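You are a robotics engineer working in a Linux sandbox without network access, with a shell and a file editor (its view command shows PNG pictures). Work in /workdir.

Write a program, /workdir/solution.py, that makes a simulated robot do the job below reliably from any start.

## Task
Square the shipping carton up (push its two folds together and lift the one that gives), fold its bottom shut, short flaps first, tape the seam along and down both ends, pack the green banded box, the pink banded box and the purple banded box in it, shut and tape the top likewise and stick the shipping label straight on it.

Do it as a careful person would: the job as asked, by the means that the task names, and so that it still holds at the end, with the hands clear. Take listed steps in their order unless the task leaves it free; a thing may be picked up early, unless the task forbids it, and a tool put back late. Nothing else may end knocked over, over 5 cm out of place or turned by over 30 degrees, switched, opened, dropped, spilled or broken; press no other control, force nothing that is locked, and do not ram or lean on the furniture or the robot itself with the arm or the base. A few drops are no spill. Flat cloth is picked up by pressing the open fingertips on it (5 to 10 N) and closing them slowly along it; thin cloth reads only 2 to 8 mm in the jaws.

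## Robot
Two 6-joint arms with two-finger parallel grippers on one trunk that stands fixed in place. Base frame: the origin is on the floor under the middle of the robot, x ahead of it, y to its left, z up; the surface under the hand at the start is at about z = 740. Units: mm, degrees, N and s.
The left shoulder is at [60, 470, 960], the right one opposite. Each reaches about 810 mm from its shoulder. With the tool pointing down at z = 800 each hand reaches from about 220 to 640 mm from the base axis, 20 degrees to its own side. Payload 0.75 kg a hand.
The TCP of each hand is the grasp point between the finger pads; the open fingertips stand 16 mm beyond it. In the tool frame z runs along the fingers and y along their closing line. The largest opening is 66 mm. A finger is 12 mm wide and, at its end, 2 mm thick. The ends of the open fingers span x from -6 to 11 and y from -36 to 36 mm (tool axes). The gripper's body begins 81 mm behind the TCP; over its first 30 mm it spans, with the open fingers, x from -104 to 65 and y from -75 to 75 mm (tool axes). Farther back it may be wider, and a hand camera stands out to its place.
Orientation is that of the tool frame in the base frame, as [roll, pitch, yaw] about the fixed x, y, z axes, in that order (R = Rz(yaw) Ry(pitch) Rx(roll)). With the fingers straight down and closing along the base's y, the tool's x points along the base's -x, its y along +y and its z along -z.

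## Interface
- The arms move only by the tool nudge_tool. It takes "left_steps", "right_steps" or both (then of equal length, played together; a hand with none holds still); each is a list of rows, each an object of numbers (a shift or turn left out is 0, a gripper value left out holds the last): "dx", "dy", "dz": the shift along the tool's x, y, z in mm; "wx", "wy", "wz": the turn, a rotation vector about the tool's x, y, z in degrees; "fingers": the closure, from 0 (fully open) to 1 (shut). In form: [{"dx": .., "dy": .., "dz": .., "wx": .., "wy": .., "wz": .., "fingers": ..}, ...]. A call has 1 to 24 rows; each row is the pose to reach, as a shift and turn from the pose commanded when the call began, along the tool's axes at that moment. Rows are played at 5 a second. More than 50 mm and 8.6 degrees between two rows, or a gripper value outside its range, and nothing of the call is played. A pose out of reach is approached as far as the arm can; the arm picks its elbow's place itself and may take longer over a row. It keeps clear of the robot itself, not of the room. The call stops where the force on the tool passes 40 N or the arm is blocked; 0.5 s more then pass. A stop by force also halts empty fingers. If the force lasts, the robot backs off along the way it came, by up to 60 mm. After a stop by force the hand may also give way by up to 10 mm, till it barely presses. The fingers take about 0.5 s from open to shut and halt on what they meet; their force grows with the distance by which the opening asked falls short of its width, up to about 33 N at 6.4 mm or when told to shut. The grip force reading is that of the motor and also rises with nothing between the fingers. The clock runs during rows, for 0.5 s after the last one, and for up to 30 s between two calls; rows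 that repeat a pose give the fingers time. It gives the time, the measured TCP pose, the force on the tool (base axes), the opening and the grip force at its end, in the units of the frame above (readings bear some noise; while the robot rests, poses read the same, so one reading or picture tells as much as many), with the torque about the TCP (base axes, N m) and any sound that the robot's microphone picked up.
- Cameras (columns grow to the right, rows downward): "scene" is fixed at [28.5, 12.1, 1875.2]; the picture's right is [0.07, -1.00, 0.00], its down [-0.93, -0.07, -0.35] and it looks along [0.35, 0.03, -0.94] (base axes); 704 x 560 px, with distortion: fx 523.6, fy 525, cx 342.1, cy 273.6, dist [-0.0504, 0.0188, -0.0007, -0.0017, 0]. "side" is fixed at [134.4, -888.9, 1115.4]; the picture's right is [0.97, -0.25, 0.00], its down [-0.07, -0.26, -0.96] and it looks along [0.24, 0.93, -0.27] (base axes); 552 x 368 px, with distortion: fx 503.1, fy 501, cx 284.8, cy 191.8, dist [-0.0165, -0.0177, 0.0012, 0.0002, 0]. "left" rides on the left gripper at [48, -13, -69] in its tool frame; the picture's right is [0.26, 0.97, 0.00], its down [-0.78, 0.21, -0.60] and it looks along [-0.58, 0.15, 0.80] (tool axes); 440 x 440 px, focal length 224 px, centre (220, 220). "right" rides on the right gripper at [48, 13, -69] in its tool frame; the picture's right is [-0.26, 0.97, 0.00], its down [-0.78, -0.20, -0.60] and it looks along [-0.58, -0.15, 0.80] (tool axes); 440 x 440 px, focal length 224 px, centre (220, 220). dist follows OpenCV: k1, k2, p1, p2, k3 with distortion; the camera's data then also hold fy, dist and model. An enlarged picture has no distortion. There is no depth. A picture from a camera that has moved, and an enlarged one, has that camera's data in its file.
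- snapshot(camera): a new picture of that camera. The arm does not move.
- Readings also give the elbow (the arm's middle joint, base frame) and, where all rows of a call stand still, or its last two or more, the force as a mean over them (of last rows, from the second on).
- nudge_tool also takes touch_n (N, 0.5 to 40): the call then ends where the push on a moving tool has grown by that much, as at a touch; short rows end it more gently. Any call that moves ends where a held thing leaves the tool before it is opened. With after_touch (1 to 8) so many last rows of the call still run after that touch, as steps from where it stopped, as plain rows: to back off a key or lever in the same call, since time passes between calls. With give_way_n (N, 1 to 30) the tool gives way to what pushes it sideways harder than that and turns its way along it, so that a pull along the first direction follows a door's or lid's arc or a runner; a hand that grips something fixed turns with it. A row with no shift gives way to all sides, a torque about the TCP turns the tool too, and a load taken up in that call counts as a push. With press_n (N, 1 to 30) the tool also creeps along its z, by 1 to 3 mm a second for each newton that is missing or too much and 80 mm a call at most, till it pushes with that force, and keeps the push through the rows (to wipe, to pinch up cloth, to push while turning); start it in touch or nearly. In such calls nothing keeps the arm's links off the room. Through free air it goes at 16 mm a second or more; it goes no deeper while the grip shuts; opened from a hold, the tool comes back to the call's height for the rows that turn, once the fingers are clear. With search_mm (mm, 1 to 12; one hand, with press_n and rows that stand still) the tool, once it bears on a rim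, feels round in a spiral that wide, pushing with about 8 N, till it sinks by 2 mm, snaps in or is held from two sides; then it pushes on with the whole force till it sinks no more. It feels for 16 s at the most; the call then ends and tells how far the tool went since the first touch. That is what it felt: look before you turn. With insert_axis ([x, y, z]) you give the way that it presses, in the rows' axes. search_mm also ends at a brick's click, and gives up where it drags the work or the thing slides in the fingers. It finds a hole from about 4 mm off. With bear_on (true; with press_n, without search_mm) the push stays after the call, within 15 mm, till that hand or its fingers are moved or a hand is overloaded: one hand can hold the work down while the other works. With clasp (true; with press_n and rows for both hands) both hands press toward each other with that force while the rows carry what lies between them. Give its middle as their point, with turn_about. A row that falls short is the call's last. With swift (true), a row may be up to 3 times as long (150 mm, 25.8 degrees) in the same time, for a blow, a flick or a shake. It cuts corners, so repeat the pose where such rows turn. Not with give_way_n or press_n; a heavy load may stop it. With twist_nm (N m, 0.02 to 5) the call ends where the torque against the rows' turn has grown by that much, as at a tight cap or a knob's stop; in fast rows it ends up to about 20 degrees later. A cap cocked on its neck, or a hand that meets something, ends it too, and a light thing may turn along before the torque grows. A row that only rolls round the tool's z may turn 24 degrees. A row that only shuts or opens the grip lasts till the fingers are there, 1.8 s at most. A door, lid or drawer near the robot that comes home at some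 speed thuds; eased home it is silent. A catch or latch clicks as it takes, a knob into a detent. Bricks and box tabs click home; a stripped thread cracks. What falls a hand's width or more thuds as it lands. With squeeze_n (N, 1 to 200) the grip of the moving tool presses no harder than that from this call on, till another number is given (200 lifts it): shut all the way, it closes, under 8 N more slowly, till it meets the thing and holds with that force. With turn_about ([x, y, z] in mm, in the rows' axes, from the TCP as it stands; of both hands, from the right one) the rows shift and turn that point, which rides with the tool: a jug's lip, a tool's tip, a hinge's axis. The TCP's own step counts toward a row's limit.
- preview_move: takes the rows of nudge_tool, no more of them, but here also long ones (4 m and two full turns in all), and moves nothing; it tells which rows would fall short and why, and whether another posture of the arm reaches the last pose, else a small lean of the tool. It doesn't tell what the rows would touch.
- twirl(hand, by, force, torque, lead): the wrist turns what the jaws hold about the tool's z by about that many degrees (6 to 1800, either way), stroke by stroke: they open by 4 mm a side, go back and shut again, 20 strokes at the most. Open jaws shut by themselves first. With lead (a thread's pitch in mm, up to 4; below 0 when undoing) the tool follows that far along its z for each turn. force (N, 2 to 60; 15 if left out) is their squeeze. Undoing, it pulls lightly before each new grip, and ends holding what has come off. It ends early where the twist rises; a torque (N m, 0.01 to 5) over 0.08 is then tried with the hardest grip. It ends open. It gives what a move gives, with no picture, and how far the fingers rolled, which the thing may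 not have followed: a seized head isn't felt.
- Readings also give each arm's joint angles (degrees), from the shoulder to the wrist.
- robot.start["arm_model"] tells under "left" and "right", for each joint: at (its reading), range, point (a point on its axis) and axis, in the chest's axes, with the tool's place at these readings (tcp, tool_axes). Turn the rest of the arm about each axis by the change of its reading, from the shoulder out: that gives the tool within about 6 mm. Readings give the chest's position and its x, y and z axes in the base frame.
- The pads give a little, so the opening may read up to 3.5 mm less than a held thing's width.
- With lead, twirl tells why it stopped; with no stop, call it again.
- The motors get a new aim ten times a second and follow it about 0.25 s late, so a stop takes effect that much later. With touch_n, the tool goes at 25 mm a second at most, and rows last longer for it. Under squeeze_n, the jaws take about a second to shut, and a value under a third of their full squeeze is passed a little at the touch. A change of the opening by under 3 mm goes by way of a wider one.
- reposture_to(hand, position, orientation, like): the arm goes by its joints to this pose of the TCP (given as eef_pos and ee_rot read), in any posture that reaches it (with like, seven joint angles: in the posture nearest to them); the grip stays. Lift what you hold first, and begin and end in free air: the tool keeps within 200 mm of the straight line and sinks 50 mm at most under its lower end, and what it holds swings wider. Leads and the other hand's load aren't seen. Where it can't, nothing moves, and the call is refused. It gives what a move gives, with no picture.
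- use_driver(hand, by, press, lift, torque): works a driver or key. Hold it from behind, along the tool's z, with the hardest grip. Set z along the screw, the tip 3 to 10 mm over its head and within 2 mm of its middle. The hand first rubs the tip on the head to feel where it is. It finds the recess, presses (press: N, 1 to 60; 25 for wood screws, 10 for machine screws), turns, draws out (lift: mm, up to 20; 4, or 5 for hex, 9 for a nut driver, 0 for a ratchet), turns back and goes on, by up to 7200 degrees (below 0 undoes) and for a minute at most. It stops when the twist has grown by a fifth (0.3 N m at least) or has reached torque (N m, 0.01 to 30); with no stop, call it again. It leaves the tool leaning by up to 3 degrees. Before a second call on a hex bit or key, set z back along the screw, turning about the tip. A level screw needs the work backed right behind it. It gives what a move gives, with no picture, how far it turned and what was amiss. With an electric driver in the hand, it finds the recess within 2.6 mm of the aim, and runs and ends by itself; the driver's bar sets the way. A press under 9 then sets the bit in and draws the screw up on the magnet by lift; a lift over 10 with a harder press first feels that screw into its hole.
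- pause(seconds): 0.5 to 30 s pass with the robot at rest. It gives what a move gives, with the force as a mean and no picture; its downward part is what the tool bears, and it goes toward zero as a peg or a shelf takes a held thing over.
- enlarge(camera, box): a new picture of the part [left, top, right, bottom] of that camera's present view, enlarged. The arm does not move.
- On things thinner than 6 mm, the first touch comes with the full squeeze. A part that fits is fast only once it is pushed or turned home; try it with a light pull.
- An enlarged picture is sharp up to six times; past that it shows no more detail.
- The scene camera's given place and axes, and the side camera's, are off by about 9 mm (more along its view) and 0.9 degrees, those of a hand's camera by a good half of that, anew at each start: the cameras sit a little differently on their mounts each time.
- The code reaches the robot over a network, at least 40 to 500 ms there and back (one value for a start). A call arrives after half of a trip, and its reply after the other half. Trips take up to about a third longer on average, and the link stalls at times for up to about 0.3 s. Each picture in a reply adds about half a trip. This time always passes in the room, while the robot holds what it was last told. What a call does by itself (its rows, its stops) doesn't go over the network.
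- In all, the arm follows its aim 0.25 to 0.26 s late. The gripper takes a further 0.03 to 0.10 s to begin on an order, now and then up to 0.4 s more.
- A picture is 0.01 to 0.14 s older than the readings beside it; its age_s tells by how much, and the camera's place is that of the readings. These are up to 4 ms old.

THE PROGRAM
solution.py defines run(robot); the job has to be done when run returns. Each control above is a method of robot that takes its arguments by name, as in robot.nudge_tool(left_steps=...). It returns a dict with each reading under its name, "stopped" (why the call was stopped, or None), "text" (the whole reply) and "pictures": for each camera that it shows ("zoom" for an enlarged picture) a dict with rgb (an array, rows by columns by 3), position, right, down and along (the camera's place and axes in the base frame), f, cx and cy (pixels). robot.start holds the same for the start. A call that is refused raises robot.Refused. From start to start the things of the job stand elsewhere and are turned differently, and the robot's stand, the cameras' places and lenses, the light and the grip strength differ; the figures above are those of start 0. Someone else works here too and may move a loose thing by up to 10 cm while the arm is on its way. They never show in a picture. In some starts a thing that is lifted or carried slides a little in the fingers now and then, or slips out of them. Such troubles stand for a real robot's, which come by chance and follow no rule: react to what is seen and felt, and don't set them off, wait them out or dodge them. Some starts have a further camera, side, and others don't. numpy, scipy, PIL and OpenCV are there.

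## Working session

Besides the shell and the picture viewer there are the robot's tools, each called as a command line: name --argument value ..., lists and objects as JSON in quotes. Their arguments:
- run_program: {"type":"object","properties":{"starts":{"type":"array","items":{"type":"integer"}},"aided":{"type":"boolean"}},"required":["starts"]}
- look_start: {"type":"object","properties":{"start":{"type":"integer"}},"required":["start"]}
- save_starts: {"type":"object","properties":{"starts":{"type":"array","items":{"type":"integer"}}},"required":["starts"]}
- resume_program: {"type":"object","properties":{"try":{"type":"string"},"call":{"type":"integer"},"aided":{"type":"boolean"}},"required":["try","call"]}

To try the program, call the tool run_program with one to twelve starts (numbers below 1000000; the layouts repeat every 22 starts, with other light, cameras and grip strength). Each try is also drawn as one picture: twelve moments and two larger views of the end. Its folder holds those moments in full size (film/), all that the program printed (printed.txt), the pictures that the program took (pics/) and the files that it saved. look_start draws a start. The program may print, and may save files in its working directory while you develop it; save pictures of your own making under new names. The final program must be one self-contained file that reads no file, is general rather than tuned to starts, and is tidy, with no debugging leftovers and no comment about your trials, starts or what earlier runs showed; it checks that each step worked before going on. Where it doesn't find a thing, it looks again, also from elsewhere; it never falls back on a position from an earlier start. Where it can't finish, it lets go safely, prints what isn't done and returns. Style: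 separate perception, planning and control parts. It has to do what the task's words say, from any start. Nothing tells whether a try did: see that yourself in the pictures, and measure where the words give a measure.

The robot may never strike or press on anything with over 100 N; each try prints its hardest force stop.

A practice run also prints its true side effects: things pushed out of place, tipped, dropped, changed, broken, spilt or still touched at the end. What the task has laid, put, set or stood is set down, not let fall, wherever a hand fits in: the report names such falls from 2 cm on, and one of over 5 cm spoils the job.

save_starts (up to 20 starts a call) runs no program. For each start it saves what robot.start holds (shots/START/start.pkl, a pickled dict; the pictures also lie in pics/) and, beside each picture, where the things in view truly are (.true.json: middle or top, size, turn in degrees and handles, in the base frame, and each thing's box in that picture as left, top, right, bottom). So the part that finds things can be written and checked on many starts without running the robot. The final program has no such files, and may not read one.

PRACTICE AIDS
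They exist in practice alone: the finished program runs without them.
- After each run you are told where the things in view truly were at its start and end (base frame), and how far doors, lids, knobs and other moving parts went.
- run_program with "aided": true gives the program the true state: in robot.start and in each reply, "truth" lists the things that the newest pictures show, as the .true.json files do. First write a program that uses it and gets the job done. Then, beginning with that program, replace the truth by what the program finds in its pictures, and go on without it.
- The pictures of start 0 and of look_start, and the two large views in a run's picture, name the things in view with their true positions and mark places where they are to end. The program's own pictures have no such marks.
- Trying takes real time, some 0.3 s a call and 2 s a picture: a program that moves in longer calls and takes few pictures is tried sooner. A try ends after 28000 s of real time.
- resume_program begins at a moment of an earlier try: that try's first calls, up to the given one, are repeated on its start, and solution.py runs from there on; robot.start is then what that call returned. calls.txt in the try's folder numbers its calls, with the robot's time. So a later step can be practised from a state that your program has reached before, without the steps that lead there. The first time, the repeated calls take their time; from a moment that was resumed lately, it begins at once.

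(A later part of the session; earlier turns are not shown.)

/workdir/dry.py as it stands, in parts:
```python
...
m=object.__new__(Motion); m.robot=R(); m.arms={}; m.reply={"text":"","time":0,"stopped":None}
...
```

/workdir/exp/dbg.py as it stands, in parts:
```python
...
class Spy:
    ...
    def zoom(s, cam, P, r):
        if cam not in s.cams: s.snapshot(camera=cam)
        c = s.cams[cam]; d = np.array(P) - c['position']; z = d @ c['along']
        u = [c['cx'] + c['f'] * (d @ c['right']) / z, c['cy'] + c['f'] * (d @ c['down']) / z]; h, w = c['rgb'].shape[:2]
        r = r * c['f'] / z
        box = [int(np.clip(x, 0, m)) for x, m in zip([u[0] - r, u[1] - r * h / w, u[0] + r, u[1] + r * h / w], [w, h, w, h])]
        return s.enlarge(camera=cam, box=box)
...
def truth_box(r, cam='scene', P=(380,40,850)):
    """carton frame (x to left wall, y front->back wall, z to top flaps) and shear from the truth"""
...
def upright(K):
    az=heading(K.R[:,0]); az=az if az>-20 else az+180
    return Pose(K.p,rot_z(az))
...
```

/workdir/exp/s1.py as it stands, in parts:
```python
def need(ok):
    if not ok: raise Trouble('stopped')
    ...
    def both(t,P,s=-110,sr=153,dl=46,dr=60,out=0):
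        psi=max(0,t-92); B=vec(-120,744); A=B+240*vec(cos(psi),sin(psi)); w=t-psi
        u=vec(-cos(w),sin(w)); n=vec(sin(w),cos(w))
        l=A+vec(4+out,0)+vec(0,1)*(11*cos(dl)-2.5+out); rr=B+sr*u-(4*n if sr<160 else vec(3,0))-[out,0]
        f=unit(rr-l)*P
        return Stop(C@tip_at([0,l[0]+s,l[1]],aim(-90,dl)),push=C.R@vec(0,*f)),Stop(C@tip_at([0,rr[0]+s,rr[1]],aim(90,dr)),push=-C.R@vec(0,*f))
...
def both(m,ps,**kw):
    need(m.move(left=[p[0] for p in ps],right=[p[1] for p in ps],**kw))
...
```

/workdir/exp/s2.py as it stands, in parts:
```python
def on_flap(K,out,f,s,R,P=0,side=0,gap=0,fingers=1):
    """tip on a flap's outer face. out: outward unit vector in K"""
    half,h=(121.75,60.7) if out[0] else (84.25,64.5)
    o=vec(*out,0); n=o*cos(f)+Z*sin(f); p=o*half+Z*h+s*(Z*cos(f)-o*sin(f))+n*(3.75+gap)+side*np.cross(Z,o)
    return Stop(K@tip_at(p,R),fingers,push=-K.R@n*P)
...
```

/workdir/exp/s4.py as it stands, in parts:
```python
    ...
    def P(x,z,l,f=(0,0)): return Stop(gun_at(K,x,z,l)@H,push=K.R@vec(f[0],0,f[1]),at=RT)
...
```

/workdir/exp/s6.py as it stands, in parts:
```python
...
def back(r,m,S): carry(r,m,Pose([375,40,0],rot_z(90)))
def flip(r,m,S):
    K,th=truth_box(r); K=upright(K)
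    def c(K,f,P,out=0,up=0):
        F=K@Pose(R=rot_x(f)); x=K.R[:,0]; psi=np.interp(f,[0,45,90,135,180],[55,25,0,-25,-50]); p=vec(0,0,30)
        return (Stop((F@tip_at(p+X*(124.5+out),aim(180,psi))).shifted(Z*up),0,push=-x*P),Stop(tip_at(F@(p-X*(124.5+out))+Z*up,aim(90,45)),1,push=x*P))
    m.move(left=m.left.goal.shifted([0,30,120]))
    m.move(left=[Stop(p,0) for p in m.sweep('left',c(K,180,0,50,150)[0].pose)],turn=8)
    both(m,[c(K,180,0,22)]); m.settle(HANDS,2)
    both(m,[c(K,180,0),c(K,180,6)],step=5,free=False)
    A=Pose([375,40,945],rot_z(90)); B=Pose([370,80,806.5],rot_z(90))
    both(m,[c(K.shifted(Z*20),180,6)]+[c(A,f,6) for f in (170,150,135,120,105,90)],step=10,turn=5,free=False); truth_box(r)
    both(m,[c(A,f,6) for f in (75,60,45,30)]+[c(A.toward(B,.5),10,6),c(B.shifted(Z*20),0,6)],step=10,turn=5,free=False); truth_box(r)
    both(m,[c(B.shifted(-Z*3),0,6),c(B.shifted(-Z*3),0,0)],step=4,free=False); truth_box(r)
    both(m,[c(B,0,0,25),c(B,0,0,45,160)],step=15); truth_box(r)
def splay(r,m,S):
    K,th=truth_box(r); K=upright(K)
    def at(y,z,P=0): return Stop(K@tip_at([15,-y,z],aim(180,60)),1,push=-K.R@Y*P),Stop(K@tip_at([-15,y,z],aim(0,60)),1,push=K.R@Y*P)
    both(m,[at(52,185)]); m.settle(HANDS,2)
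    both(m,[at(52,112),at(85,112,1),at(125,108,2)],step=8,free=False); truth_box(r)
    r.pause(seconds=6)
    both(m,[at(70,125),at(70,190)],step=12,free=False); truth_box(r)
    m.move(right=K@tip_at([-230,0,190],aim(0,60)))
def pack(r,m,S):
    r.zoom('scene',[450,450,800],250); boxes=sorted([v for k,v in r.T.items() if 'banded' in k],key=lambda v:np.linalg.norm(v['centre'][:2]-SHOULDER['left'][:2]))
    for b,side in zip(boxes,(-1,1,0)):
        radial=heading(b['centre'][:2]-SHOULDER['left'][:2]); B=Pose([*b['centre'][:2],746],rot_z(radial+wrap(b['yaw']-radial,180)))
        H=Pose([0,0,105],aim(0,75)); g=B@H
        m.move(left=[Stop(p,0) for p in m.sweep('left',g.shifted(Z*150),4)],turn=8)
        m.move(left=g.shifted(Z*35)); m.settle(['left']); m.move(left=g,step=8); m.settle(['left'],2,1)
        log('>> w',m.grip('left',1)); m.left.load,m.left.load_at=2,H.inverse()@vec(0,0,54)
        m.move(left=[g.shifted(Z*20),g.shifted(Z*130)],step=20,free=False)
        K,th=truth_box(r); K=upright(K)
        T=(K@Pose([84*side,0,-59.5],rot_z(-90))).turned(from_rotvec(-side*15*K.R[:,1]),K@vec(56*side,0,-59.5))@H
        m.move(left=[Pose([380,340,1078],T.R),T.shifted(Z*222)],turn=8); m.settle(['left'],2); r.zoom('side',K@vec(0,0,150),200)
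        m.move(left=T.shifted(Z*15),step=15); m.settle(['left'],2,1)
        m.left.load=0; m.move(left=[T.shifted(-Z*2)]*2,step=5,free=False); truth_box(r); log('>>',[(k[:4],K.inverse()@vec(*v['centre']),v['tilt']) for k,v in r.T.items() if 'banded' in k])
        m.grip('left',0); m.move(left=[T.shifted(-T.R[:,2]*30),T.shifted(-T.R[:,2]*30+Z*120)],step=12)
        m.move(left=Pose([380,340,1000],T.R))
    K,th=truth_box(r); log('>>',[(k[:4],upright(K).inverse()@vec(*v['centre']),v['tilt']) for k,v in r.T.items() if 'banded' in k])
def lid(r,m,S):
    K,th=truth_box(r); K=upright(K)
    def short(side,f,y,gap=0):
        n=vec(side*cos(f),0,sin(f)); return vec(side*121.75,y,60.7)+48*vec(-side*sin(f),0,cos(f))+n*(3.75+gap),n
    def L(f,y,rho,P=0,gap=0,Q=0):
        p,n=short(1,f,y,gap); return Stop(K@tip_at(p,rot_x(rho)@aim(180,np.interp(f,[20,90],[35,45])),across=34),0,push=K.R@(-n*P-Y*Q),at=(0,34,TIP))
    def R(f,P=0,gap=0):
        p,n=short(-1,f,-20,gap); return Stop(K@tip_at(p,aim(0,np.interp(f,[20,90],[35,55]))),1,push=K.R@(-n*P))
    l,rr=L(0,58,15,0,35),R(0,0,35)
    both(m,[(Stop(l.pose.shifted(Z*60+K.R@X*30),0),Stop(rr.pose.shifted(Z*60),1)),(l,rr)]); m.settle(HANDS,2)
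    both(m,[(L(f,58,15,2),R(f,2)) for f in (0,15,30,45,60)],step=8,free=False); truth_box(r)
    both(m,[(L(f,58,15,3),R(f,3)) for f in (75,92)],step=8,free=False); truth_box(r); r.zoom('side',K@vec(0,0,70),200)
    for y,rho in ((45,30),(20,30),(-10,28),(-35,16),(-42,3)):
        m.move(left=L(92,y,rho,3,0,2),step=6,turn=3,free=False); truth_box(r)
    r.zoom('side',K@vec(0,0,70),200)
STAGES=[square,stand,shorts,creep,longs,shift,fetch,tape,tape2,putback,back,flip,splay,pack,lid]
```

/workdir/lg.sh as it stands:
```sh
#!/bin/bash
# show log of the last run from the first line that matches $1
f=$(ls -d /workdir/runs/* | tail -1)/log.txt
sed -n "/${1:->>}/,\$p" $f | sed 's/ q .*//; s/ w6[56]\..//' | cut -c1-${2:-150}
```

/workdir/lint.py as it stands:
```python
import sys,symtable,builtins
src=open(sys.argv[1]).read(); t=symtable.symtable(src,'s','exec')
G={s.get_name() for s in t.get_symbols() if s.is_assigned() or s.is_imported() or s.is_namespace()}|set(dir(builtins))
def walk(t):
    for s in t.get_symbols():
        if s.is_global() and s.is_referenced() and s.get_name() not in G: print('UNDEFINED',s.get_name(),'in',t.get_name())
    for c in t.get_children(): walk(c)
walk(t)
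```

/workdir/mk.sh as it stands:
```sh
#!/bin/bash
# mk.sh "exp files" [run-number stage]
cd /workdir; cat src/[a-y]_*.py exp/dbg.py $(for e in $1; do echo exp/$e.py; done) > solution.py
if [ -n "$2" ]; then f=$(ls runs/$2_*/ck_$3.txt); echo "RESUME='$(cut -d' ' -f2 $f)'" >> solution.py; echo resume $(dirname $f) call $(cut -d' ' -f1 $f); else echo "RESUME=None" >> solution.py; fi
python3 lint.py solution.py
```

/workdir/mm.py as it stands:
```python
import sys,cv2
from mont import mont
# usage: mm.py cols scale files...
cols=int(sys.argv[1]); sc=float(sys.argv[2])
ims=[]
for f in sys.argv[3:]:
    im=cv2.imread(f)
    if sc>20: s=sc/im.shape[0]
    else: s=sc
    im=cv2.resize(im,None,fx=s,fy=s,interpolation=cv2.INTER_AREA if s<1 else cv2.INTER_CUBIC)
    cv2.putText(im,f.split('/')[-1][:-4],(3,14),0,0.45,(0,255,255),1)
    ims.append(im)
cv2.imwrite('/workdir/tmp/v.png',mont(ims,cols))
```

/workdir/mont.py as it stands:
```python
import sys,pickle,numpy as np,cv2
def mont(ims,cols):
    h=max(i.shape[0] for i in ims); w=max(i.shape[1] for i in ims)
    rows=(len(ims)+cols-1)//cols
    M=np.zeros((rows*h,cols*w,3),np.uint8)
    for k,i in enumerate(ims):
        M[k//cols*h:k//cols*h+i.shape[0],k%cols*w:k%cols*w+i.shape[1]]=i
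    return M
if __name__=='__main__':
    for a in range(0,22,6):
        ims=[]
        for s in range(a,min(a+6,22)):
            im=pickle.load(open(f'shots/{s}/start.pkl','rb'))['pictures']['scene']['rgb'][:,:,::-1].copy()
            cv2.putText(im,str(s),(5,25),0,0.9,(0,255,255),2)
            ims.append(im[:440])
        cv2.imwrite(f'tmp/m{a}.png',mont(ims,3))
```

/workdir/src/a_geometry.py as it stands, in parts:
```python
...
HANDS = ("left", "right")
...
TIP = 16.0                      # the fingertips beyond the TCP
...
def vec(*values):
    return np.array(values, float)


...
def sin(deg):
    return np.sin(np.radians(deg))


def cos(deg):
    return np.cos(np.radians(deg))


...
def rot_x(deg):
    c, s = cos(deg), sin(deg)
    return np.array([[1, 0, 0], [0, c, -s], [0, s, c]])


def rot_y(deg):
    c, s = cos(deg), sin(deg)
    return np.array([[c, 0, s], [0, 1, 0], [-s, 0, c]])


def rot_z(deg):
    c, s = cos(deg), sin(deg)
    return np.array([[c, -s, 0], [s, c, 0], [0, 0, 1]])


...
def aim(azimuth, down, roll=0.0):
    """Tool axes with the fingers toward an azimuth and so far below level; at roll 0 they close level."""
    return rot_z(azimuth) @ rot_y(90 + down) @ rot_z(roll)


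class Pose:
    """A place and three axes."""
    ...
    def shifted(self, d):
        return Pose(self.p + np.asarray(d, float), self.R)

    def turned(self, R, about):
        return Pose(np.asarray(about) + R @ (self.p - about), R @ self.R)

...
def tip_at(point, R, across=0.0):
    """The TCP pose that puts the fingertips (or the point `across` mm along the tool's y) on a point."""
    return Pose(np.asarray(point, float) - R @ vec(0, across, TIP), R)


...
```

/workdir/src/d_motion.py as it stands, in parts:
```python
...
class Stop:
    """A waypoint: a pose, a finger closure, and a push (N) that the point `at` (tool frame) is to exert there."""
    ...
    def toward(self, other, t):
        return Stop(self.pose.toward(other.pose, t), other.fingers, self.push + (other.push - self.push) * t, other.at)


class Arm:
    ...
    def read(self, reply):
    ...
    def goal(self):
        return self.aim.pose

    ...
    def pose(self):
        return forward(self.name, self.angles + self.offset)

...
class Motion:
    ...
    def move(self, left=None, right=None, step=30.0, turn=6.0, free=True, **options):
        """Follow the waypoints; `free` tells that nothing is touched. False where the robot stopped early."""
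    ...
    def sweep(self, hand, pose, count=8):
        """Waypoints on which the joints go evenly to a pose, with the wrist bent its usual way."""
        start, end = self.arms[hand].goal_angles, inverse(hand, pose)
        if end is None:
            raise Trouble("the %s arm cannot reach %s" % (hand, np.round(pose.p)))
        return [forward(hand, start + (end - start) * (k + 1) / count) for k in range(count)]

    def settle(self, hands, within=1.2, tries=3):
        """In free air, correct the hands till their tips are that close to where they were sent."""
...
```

```bash
cd /workdir; R=$(ls -d runs/* | tail -1); sed -n '/==== flip/,/==== splay/p' $R/log.txt | grep ' tip ' | cut -c1-125; grep -n 'enlarge' $R/calls.txt | sed -n '1,400p' | awk -F: '$1>=190 && $1<=210' | cut -c1-60; ls $R/pics/*zoom.png | wc -l; ls $R/pics/*zoom.png | sed 's/.*\///' | tr '\n' ' ' | cut -c1-700
```

```text
  #194 t605 l tip 375 220 1023 err -0.7 1.9 -1.9 r0.2 F 1 0 -5 w0.0 q 11 1 114 64 74 -107
  #195 t611 l tip 377 216 1008 err 2.4 1.0 2.9 r0.7 F 3 0 -5 w65.9 q 20 -1 108 42 65 97
  #196 t613 l tip 377 188 858 err 1.8 2.9 0.5 r0.6 F 2 0 3 w65.9 q 24 15 119 57 45 74
  #196 t613 r tip 374 -104 858 err -1.3 -1.2 2.6 r0.7 F -7 -6 2 w0.0 q 33 21 113 71 41 -108
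  #197 t614 l tip 377 188 858 err 0.1 0.2 -0.7 r0.2 F 10 -4 -5 w65.9 q 24 15 119 58 45 73
  #197 t614 r tip 374 -104 858 err -0.2 -0.5 0.3 r0.2 F -8 -5 3 w0.0 q 34 21 113 70 41 -107
  #198 t616 l tip 377 166 858 err 6.7 5.7 -1.3 r1.2 F -5 16 3 w65.9 q 27 17 117 58 42 76
  #198 t616 r tip 374 -82 858 err 5.1 -6.2 0.8 r1.0 F -10 -18 4 w0.0 q 35 23 109 68 40 -103
  #199 t621 l tip 404 164 939 err -1.5 -0.4 -2.2 r1.2 F -8 9 3 w66.0 q 16 26 124 108 78 -46
  #199 t621 r tip 404 -84 939 err 4.0 -4.8 -3.9 r1.2 F 0 -8 -8 w0.0 q 33 18 99 53 50 -85
  #200 t623 l tip 405 164 945 err 0.7 -0.9 -2.9 r1.5 F -8 9 3 w66.0 q 15 28 119 102 82 -53
  #200 t623 r tip 405 -84 945 err 3.5 -4.4 -2.5 r0.9 F 0 -6 -8 w0.0 q 33 18 98 53 51 -84
  #202 t628 l tip 376 188 897 err 2.7 2.1 -3.0 r0.8 F 11 6 -4 w65.9 q 22 14 113 51 56 -93
  #202 t628 r tip 376 -61 897 err 5.1 -4.5 -0.1 r0.4 F 2 -8 4 w0.0 q 37 21 103 61 43 -91
  #203 t630 l tip 370 204 856 err 0.6 2.4 -2.0 r0.7 F 10 6 -4 w65.9 q 24 13 121 50 43 -99
  #203 t630 r tip 370 -44 856 err 5.8 -4.5 -0.9 r0.6 F 1 -12 4 w0.0 q 40 26 104 67 38 -98
  #205 t633 l tip 370 204 834 err 0.8 2.5 -3.5 r0.8 F 1 3 1 w65.9 q 24 16 122 54 40 -105
  #205 t633 r tip 370 -44 834 err 4.1 -5.1 -0.9 r0.5 F -2 -6 3 w0.0 q 40 29 104 71 37 -104
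  #207 t636 l tip 370 250 996 err -0.6 -2.9 0.5 r0.7 F 2 -1 -8 w65.9 q 18 -4 112 37 66 -84
  #207 t636 r tip 370 -90 996 err 2.2 -1.8 -0.2 r0.5 F 0 0 -6 w0.0 q 35 9 100 48 53 -76
192:192 603.5 s enlarge
193:193 603.6 s enlarge
201:201 622.6 s enlarge
204:204 630.0 s enlarge
206:206 632.9 s enlarge
208:208 636.5 s enlarge
209:209 636.6 s enlarge
34
207_zoom.png 217_zoom.png 221_zoom.png 223_zoom.png 232_zoom.png 233_zoom.png 242_zoom.png 245_zoom.png 247_zoom.png 249_zoom.png 250_zoom.png 256_zoom.png 260_zoom.png 262_zoom.png 271_zoom.png 276_zoom.png 279_zoom.png 290_zoom.png 292_zoom.png 295_zoom.png 309_zoom.png 314_zoom.png 317_zoom.png 321_zoom.png 322_zoom.png 329_zoom.png 331_zoom.png 332_zoom.png 334_zoom.png 336_zoom.png 338_zoom.png 340_zoom.png 342_zoom.png 343_zoom.png 
```

```bash
cd /workdir; R=$(ls -d runs/* | tail -1)/pics; python3 mm.py 2 450 $R/{242,245}_zoom.png
```

```text
(no output)
```

View /workdir/tmp/v.png

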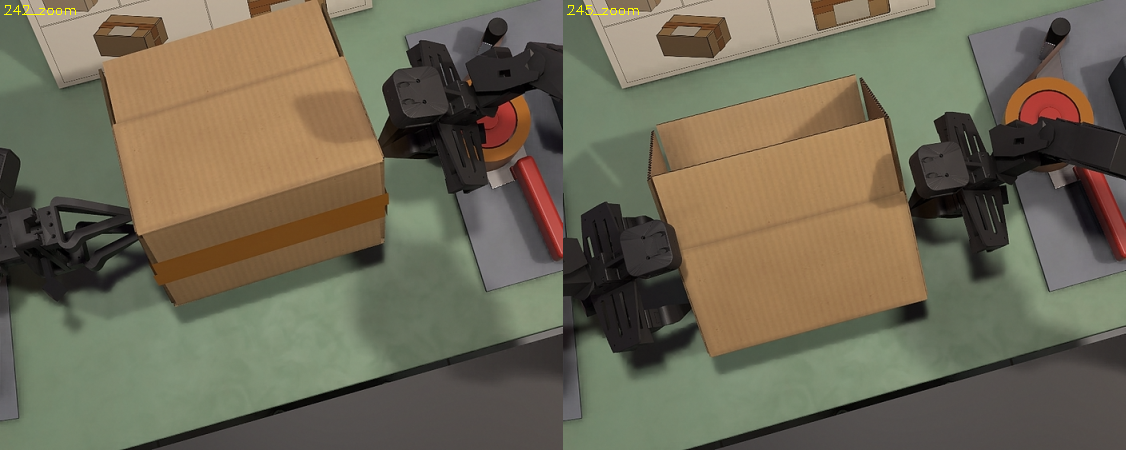

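```bash
cd /workdir
python3 - <<'EOF'
import re
s=open('/workdir/exp/s6.py').read()
a=s.index('def flip'); b=s.index('def splay')
s=s[:a]+'''def flip(r,m,S):
    K,th=truth_box(r); K=upright(K); W=0.45
    def c(K,f,P,out=0,up=0,end=44):
        F=K@Pose(R=rot_x(f)); x=K.R[:,0]; psi=np.interp(f,[0,45,90,135,180],[end,25,0,-25,-35]); p=vec(0,0,18)
        return tuple(Stop((F@tip_at(p+s*X*(124.5+out),aim(90+90*s,psi))).shifted(Z*up),W,push=-s*x*P) for s in (1,-1))
    m.move(left=m.left.goal.shifted([0,30,100]),right=m.right.goal.shifted([0,-30,100]))
    l,rr=c(K,180,0,50,130)
    m.move(left=[Stop(p,W) for p in m.sweep('left',l.pose)],right=[Stop(p,W) for p in m.sweep('right',rr.pose)],turn=8)
    both(m,[c(K,180,0,22)]); m.settle(HANDS,2); P=8
    both(m,[c(K,180,0),c(K,180,P)],step=5,free=False)
    A=Pose([375,30,935],rot_z(90)); B=Pose([370,80,806.5],rot_z(90))
    both(m,[c(K.shifted(Z*25),180,P)]+[c(A,f,P) for f in (170,150,135,120,105,90)],step=10,turn=5,free=False); truth_box(r)
    both(m,[c(A,f,P) for f in (75,60,45,30)]+[c(A.toward(B,.5),10,P),c(B.shifted(Z*20),0,P,end=55)],step=10,turn=5,free=False); truth_box(r)
    both(m,[c(B.shifted(-Z*3),0,P,end=55),c(B.shifted(-Z*3),0,0,end=55)],step=4,free=False); truth_box(r)
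    both(m,[c(B,0,0,25,end=55),c(B,0,0,45,160,end=55)],step=15); need(truth_box(r)[0].R[2,2]>.99)
'''+s[b:]
s=s.replace("m.move(left=T.shifted(Z*15),step=15); m.settle","need(m.move(left=T.shifted(Z*15),step=15)); m.settle")
open('/workdir/exp/s6.py','w').write(s)
EOF
./mk.sh "s1 s2 s3 s4 s5 s6" 038 back; python3 dry.py "{'putback':P2,'back':P2,'flip':Pose([375,40,888],rot_z(90)),**{k:Pose([370,80,806.5],rot_z(90)) for k in ('splay','pack','lid')}}" 2>&1 | tail -7
```

```text
resume runs/038_start14 call 192
flip margin/reach/q5 {'left': array([ 40., 413.,  39.]), 'right': array([ 38., 450.,  34.])}
splay margin/reach/q5 {'left': array([ 36., 530.,  54.]), 'right': array([ 38., 545.,  43.])}
pack margin/reach/q5 {'left': array([ 24., 562.,  41.])}
lid margin/reach/q5 {'left': array([ 40., 401.,  46.]), 'right': array([ 37., 490.,  40.])}
```

resume_program --try "038_start14" --call 192 --aided true

```text
start 14: the program ran to its end; ended at 780 s after 108 calls; force stops 0; side effects: parcel left top is still touched; parcel back top is still touched; parcel right top is still touched; picture: runs/039_start14/film.png
truly, at the start (base frame, mm): shipping carton middle [378.0, 113.0, 742.0], turned -90.0 degrees; green banded box middle [517.0, 448.0, 800.0], turned 81.0 degrees; shipping carton inside top [319.0, 113.0, 826.0], turned -90.0 degrees; pink banded box middle [418.0, 461.0, 800.0], turned 83.0 degrees; purple banded box middle [319.0, 473.0, 800.0], turned 85.0 degrees; shipping label middle [413.0, -417.0, 821.0], turned -90.0 degrees; shipping carton back bottom flap middle [271.0, -52.0, 751.0], turned to 0.0 degrees (shut 90.0, open 0.0); shipping carton back wall middle [378.0, -52.0, 751.0], turned to 178.0 degrees (shut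 90.0, open 0.0); shipping carton right bottom flap middle [275.0, -90.0, 745.0], turned to -0.0 degrees (shut 90.0, open 0.0); shipping carton front bottom flap middle [271.0, 113.0, 742.0], turned to 0.0 degrees (shut 90.0, open 0.0); goods board middle [418.0, 461.0, 743.0], turned 83.0 degrees; shipping carton left bottom flap middle [275.0, 151.0, 749.0], turned to 0.0 degrees (shut 90.0, open 0.0); shipping carton right wall middle [378.0, -90.0, 745.0], turned to 2.0 degrees (shut 90.0, open 0.0); shipping carton left wall middle [378.0, 150.0, 749.0], turned to 2.0 degrees (shut 90.0, open 0.0); shipping carton back top flap middle [485.0, -52.0, 751.0], turned to 0.0 degrees (shut 90.0, open 0.0); shipping carton front top flap middle [485.0, 113.0, 742.0], turned to 0.0 degrees (shut 90.0, open 0.0)
truly, at the end (base frame, mm): shipping carton middle [473.0, 14.0, 806.0], turned -124.0 degrees; green banded box middle [398.0, 55.0, 797.0], turned -34.0 degrees; pink banded box middle [448.0, 125.0, 801.0], turned -33.0 degrees; purple banded box middle [352.0, -18.0, 801.0], turned -32.0 degrees; shipping label middle [413.0, -417.0, 821.0], turned -90.0 degrees; shipping carton right top flap middle [355.0, -7.0, 863.0], turned to 95.9 degrees (shut 90.0, open 0.0); shipping carton left top flap middle [447.0, 125.0, 871.0], turned to 84.6 degrees (shut 90.0, open 0.0); shipping carton back top flap middle [329.0, 104.0, 913.0], turned to -1.6 degrees (shut 90.0, open 0.0); shipping carton right wall middle [333.0, -43.0, 806.0], turned to 88.2 degrees (shut 90.0, open 0.0); shipping carton left wall middle [469.0, 160.0, 806.0], turned to 88.2 degrees (shut 90.0, open 0.0); shipping carton back wall middle [330.0, 103.0, 806.0], turned to 91.8 degrees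 (shut 90.0, open 0.0); shipping carton front top flap middle [480.0, 9.0, 912.0], turned to -11.7 degrees (shut 90.0, open 0.0); shipping carton left bottom flap middle [447.0, 124.0, 745.0], turned to 89.7 degrees (shut 90.0, open 0.0); shipping carton back bottom flap middle [364.0, 80.0, 742.0], turned to 90.0 degrees (shut 90.0, open 0.0); shipping carton front bottom flap middle [438.0, 37.0, 742.0], turned to 90.0 degrees (shut 90.0, open 0.0); red tape gun middle [415.0, -268.0, 775.0], turned 5.0 degrees
truly, parts that move: shipping carton back bottom flap turns from 90 (shut) to 0 (open) degrees: 0 at the start, 0 to 90.3 on the way, 90 at the end; shipping carton back wall turns from 90 (shut) to 0 (open) degrees: 178 at the start, 91.8 to 178 on the way, 91.8 at the end; shipping carton right bottom flap turns from 90 (shut) to 0 (open) degrees: -0 at the start, -0 to 90.1 on the way, 89.7 at the end; shipping carton front bottom flap turns from 90 (shut) to 0 (open) degrees: 0 at the start, 0 to 90.2 on the way, 90 at the end; shipping carton left bottom flap turns from 90 (shut) to 0 (open) degrees: 0 at the start, 0 to 90 on the way, 89.7 at the end; shipping carton right wall turns from 90 (shut) to 0 (open) degrees: 2 at the start, 2 to 88.2 on the way, 88.2 at the end; shipping carton left wall turns from 90 (shut) to 0 (open) degrees: 2 at the start, 2 to 88.2 on the way, 88.2 at the end; shipping carton back top flap turns from 90 (shut) to 0 (open) degrees: 0 at the start, -24.6 to 17.1 on the way, -1.6 at the end
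```

```bash
cd /workdir; ./lg.sh '>>' 190 | grep '>>\|!!' | sed 's/x_z//; s/fit [0-9.]* //; s/array//g; s/[a-z]*B=90 //g'
```

```text
>> ==== flip
#194 >> box [375.3  42.  887.9] az 89.4  0.0 up [   0    0 -100] th 88 leT=-0 riT=-0
#202 >> box [371.2  32.4 936.3] az 89.5  -2.0 up [100  -1  -2] th 88 frT=-1 leT=-0 riT=-0
#205 >> box [368.   81.2 806.3] az 88.0  -0.0 up [  0   0 100] th 88 baT=1 frT=-1 leT=-0 riT=-0
#207 >> box [368.1  81.7 806.3] az 88.0  0.1 up [  0   0 100] th 88 frT=-1 leT=-0 riT=-0
#209 >> box [368.   81.5 806.3] az 88.0  -0.0 up [  0   0 100] th 88 baT=1 frT=-1 leT=-0 riT=-0
>> checkpoint flip 209
>> ==== splay
#210 >> box [368.   81.5 806.3] az 88.0  -0.0 up [  0   0 100] th 88 baT=1 frT=-1 leT=-0 riT=-0
#214 >> box [369.9  71.9 806.2] az 76.7  0.0 up [  0   0 100] th 88 baT=-24 frT=-24 leT=-0 riT=-0
#217 >> box [363.5  79.2 806.3] az 73.9  0.1 up [  0   0 100] th 88 baT=-11 frT=-12 leT=-0 riT=-0
>> checkpoint splay 218
>> ==== pack
>> w 54.0
#227 >> box [363.4  79.  806.2] az 73.9  -0.0 up [  0   0 100] th 88 baT=-11 frT=-12 leT=-0 riT=-0
#237 >> box [363.9  78.4 806.2] az 74.1  0.0 up [  0   0 100] th 88 baT=-11 frT=-12 leT=-0 riT=-0
>> [('gree', ([397. , -45.6,  -6.2]), 0), ('pink', ([382.2,  53.2,  -6.2]), 0), ('purp', ([-74. ,  -3.2,  -0.2]), 15)]
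>> w 54.0
#250 >> box [364.1  77.5 806.1] az 73.8  -0.0 up [  0   0 100] th 88 baT=-11 frT=-12 leT=-0 riT=-0
#258 >> box [364.1  77.5 806.2] az 73.8  -0.0 up [  0   0 100] th 88 baT=-11 frT=-12 leT=-0 riT=-0
>> [('gree', ([398.5, -43.3,  -6.1]), 0), ('pink', ([66.5, -1.3,  0.9]), 15), ('purp', ([-91.7,  -1.5,  -5.1]), 0)]
>> w 54.4
#270 >> box [364.1  77.5 806.1] az 73.8  -0.0 up [  0   0 100] th 88 baT=-11 frT=-12 leT=-0 riT=-0
#277 >> box [364.1  77.5 806.2] az 73.8  -0.0 up [  0   0 100] th 88 baT=-11 frT=-12 leT=-0 riT=-0
>> [('gree', ([-3.7,  0.1, -5.1]), 0), ('pink', ([82.3, -1.9, -5.1]), 0), ('purp', ([-91.7,  -1.5,  -5.1]), 0)]
#281 >> box [364.1  77.5 806.1] az 73.8  -0.0 up [  0   0 100] th 88 baT=-11 frT=-12 leT=-0 riT=-0
>> [('gree', ([-3.9,  1. , -8.1]), 0), ('pink', ([81.4, -2.4, -5.1]), 0), ('purp', ([-91.7,  -1.6,  -5.1]), 0)]
>> checkpoint pack 281
>> ==== lid
#282 >> box [364.1  77.5 806.1] az 73.8  -0.0 up [  0   0 100] th 88 baT=-11 frT=-12 leT=-0 riT=-0
#286 >> box [364.4  77.5 806.2] az 73.9  -0.0 up [  0   0 100] th 88 baT=-11 frT=-12 leT=58 riT=63
#288 >> box [364.5  77.5 806.2] az 73.9  0.0 up [  0   0 100] th 88 baT=-11 frT=-12 leT=98 riT=96
#291 >> box [364.4  77.5 806.2] az 73.9  0.0 up [  0   0 100] th 88 baT=4 frT=-12 leT=99 riT=97
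#293 >> box [367.5  76.7 806.2] az 72.5  0.0 up [  0   0 100] th 88 baT=15 frT=-12 leT=99 riT=97
#295 >> box [381.2  71.9 806.2] az 65.8  0.0 up [  0   0 100] th 88 baT=17 frT=-12 leT=99 riT=96
#297 >> box [396.8  62.8 806.2] az 58.1  0.0 up [  0   0 100] th 88 baT=9 frT=-12 leT=97 riT=96
#299 >> box [401.2  58.6 806.2] az 56.2  -0.0 up [  0   0 100] th 88 baT=-2 frT=-12 leT=85 riT=96
>> checkpoint lid 300
```

```bash
cd /workdir
python3 - <<'EOF'
s=open('/workdir/exp/s6.py').read()
s=s.replace("H=Pose([0,0,105],aim(0,75))","H=Pose([14,0,104],aim(0,74))")
a=s.index("        T=(K@Pose([84"); b=s.index("        m.left.load=0; m.move(left=[T")
s=s[:a]+'''        def at(z,dip=0,back=0,tilt=15):
            B=Pose([back,0,z]).turned(rot_y(-dip),vec(back-73,0,z))
            return K@Pose([84*side,0,-59.5],rot_z(-90))@B.turned(rot_x(-side*tilt),vec(0,-28*side,z))@H
        T=at(0)
        m.move(left=[Pose([380,340,1078],T.R),at(222,15,12,0)],turn=8); m.settle(['left'],2)
        need(m.move(left=[at(190,15,12,0),at(185,15,-8,0),at(180,0,-8,0)],step=8,turn=4,free=False)); r.zoom('side',K@vec(0,0,150),200)
        need(m.move(left=[at(135,0,0,10),at(15)],step=15,free=False)); m.settle(['left'],2,1)
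'''+s[b:]
s=s.replace("Pose([84*side,0,-59.5],rot_z(-90))@B","Pose([(84 if tilt else 70)*side,0,-59.5],rot_z(-90))@B")
a=s.index("def lid")
s=s[:a]+'''def lid(r,m,S):
    K,th=truth_box(r); K=upright(K)
    def short(side,f,y,gap=0):
        n=vec(side*cos(f),0,sin(f)); return vec(side*121.75,y,60.7)+46*vec(-side*sin(f),0,cos(f))+n*(3.75+gap),n
    def L(f,P=0,gap=0,rho=0,w=66,back=0):
        p,n=short(1,f,62,gap); return Stop(K@tip_at(p+X*back,rot_x(rho)@aim(180,np.interp(f,[20,90],[30,40])),across=w/2+1),1-w/66,push=K.R@(-n*P),at=(0,w/2+1,TIP))
    def R(f,P=0,gap=0):
        p,n=short(-1,f,-20,gap); return Stop(K@tip_at(p,aim(0,np.interp(f,[20,90],[35,55]))),1,push=K.R@(-n*P))
    l,rr=L(0,0,35),R(0,0,35)
    both(m,[(Stop(l.pose.shifted(Z*60+K.R@X*30),0),Stop(rr.pose.shifted(Z*60),1)),(l,rr)]); m.settle(HANDS,2)
    both(m,[(L(f,2),R(f,2)) for f in (0,15,30,45,60)]+[(L(f,4),R(f,4)) for f in (75,94)],step=8,free=False); truth_box(r)
    m.move(left=[L(94,4,0,0,w) for w in (58,50,42,34,26)],free=False); truth_box(r)
    for rho in (20,40,55):
        m.move(left=L(94,4,0,rho,26),step=6,turn=4,free=False); truth_box(r)
    r.zoom('side',K@vec(0,0,70),200); r.pause(seconds=15)
    m.move(right=[R(94,0,3),Stop(R(94,0,90).pose.shifted(-K.R@X*80))],step=12,free=False); truth_box(r)
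    m.move(left=[L(94,0,2,45,40),L(94,0,5,35,44,70)],step=8,turn=4,free=False); truth_box(r)
    m.move(left=K@tip_at([230,0,130],aim(180,40))); truth_box(r)
def longs2(r,m,S):
    K,th=truth_box(r); K=upright(K)
    def at(f,P=0,gap=0,s=62,f0=0): return on_flap(K,(0,-1),f,s,aim(165,35),P,35,gap),on_flap(K,(0,1),max(f,f0),s,aim(-35,45),P,-35,gap)
    l,rr=at(0,0,30); x=K.R[:,0]; y=K.R[:,1]
    both(m,[(Stop(l.pose.shifted(x*150),1),Stop(rr.pose.shifted(-x*190))),(l,rr)]); m.settle(HANDS,2); truth_box(r)
    for fs in ((0,10,20),(30,45),(60,75,90)):
        both(m,[at(f,3) for f in fs],step=8,free=False); truth_box(r)
    r.pause(seconds=20); truth_box(r)
    both(m,[at(f,1) for f in (80,60)]+[at(45),at(45,0,30)],step=10,free=False); truth_box(r)
STAGES=[square,stand,shorts,creep,longs,shift,fetch,tape,tape2,putback,back,flip,pack,lid,longs2]
'''
open('/workdir/exp/s6.py','w').write(s)
EOF
./mk.sh "s1 s2 s3 s4 s5 s6" 039 flip; python3 dry.py "{k:Pose([370,80,806.5],rot_z(90)) for k in ('longs2','pack','lid')}" 2>&1 | tail -7; python3 -c "
exec(open('src/a_geometry.py').read())
K=Pose();side=1
for dip,tilt in((15,0),(0,15)):
  B=Pose([0,0,0]).turned(rot_y(-dip),vec(-73,0,0)); P=Pose([84,0,0],rot_z(-90))@B.turned(rot_x(-side*tilt),vec(0,-28*side,0)); print((P@np.array([[-73,0,0],[73,0,0],[0,0,108],[0,-28,0],[0,28,0]])).round().tolist())"
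```

```text
resume runs/039_start14 call 209
  File "/workdir/dry.py", line 23, in <module>
    G['truth_box']=lambda *a,**k:(DRY[f.__name__],90); worst.clear(); f(m.robot,m,S)
                                                                      ~^^^^^^^^^^^^^
  File "<string>", line 710, in pack
  File "<string>", line 282, in move
  File "<string>", line 225, in commands
x.Trouble: the left arm cannot reach [ 381.   -9. 1000.]
[[84.0, 73.0, 0.0], [84.0, -68.0, 38.0], [84.0, 30.0, 123.0], [56.0, 2.0, 19.0], [112.0, 2.0, 19.0]]
[[83.0, 73.0, -7.0], [83.0, -73.0, -7.0], [111.0, 0.0, 97.0], [56.0, -0.0, 0.0], [110.0, 0.0, -14.0]]
```

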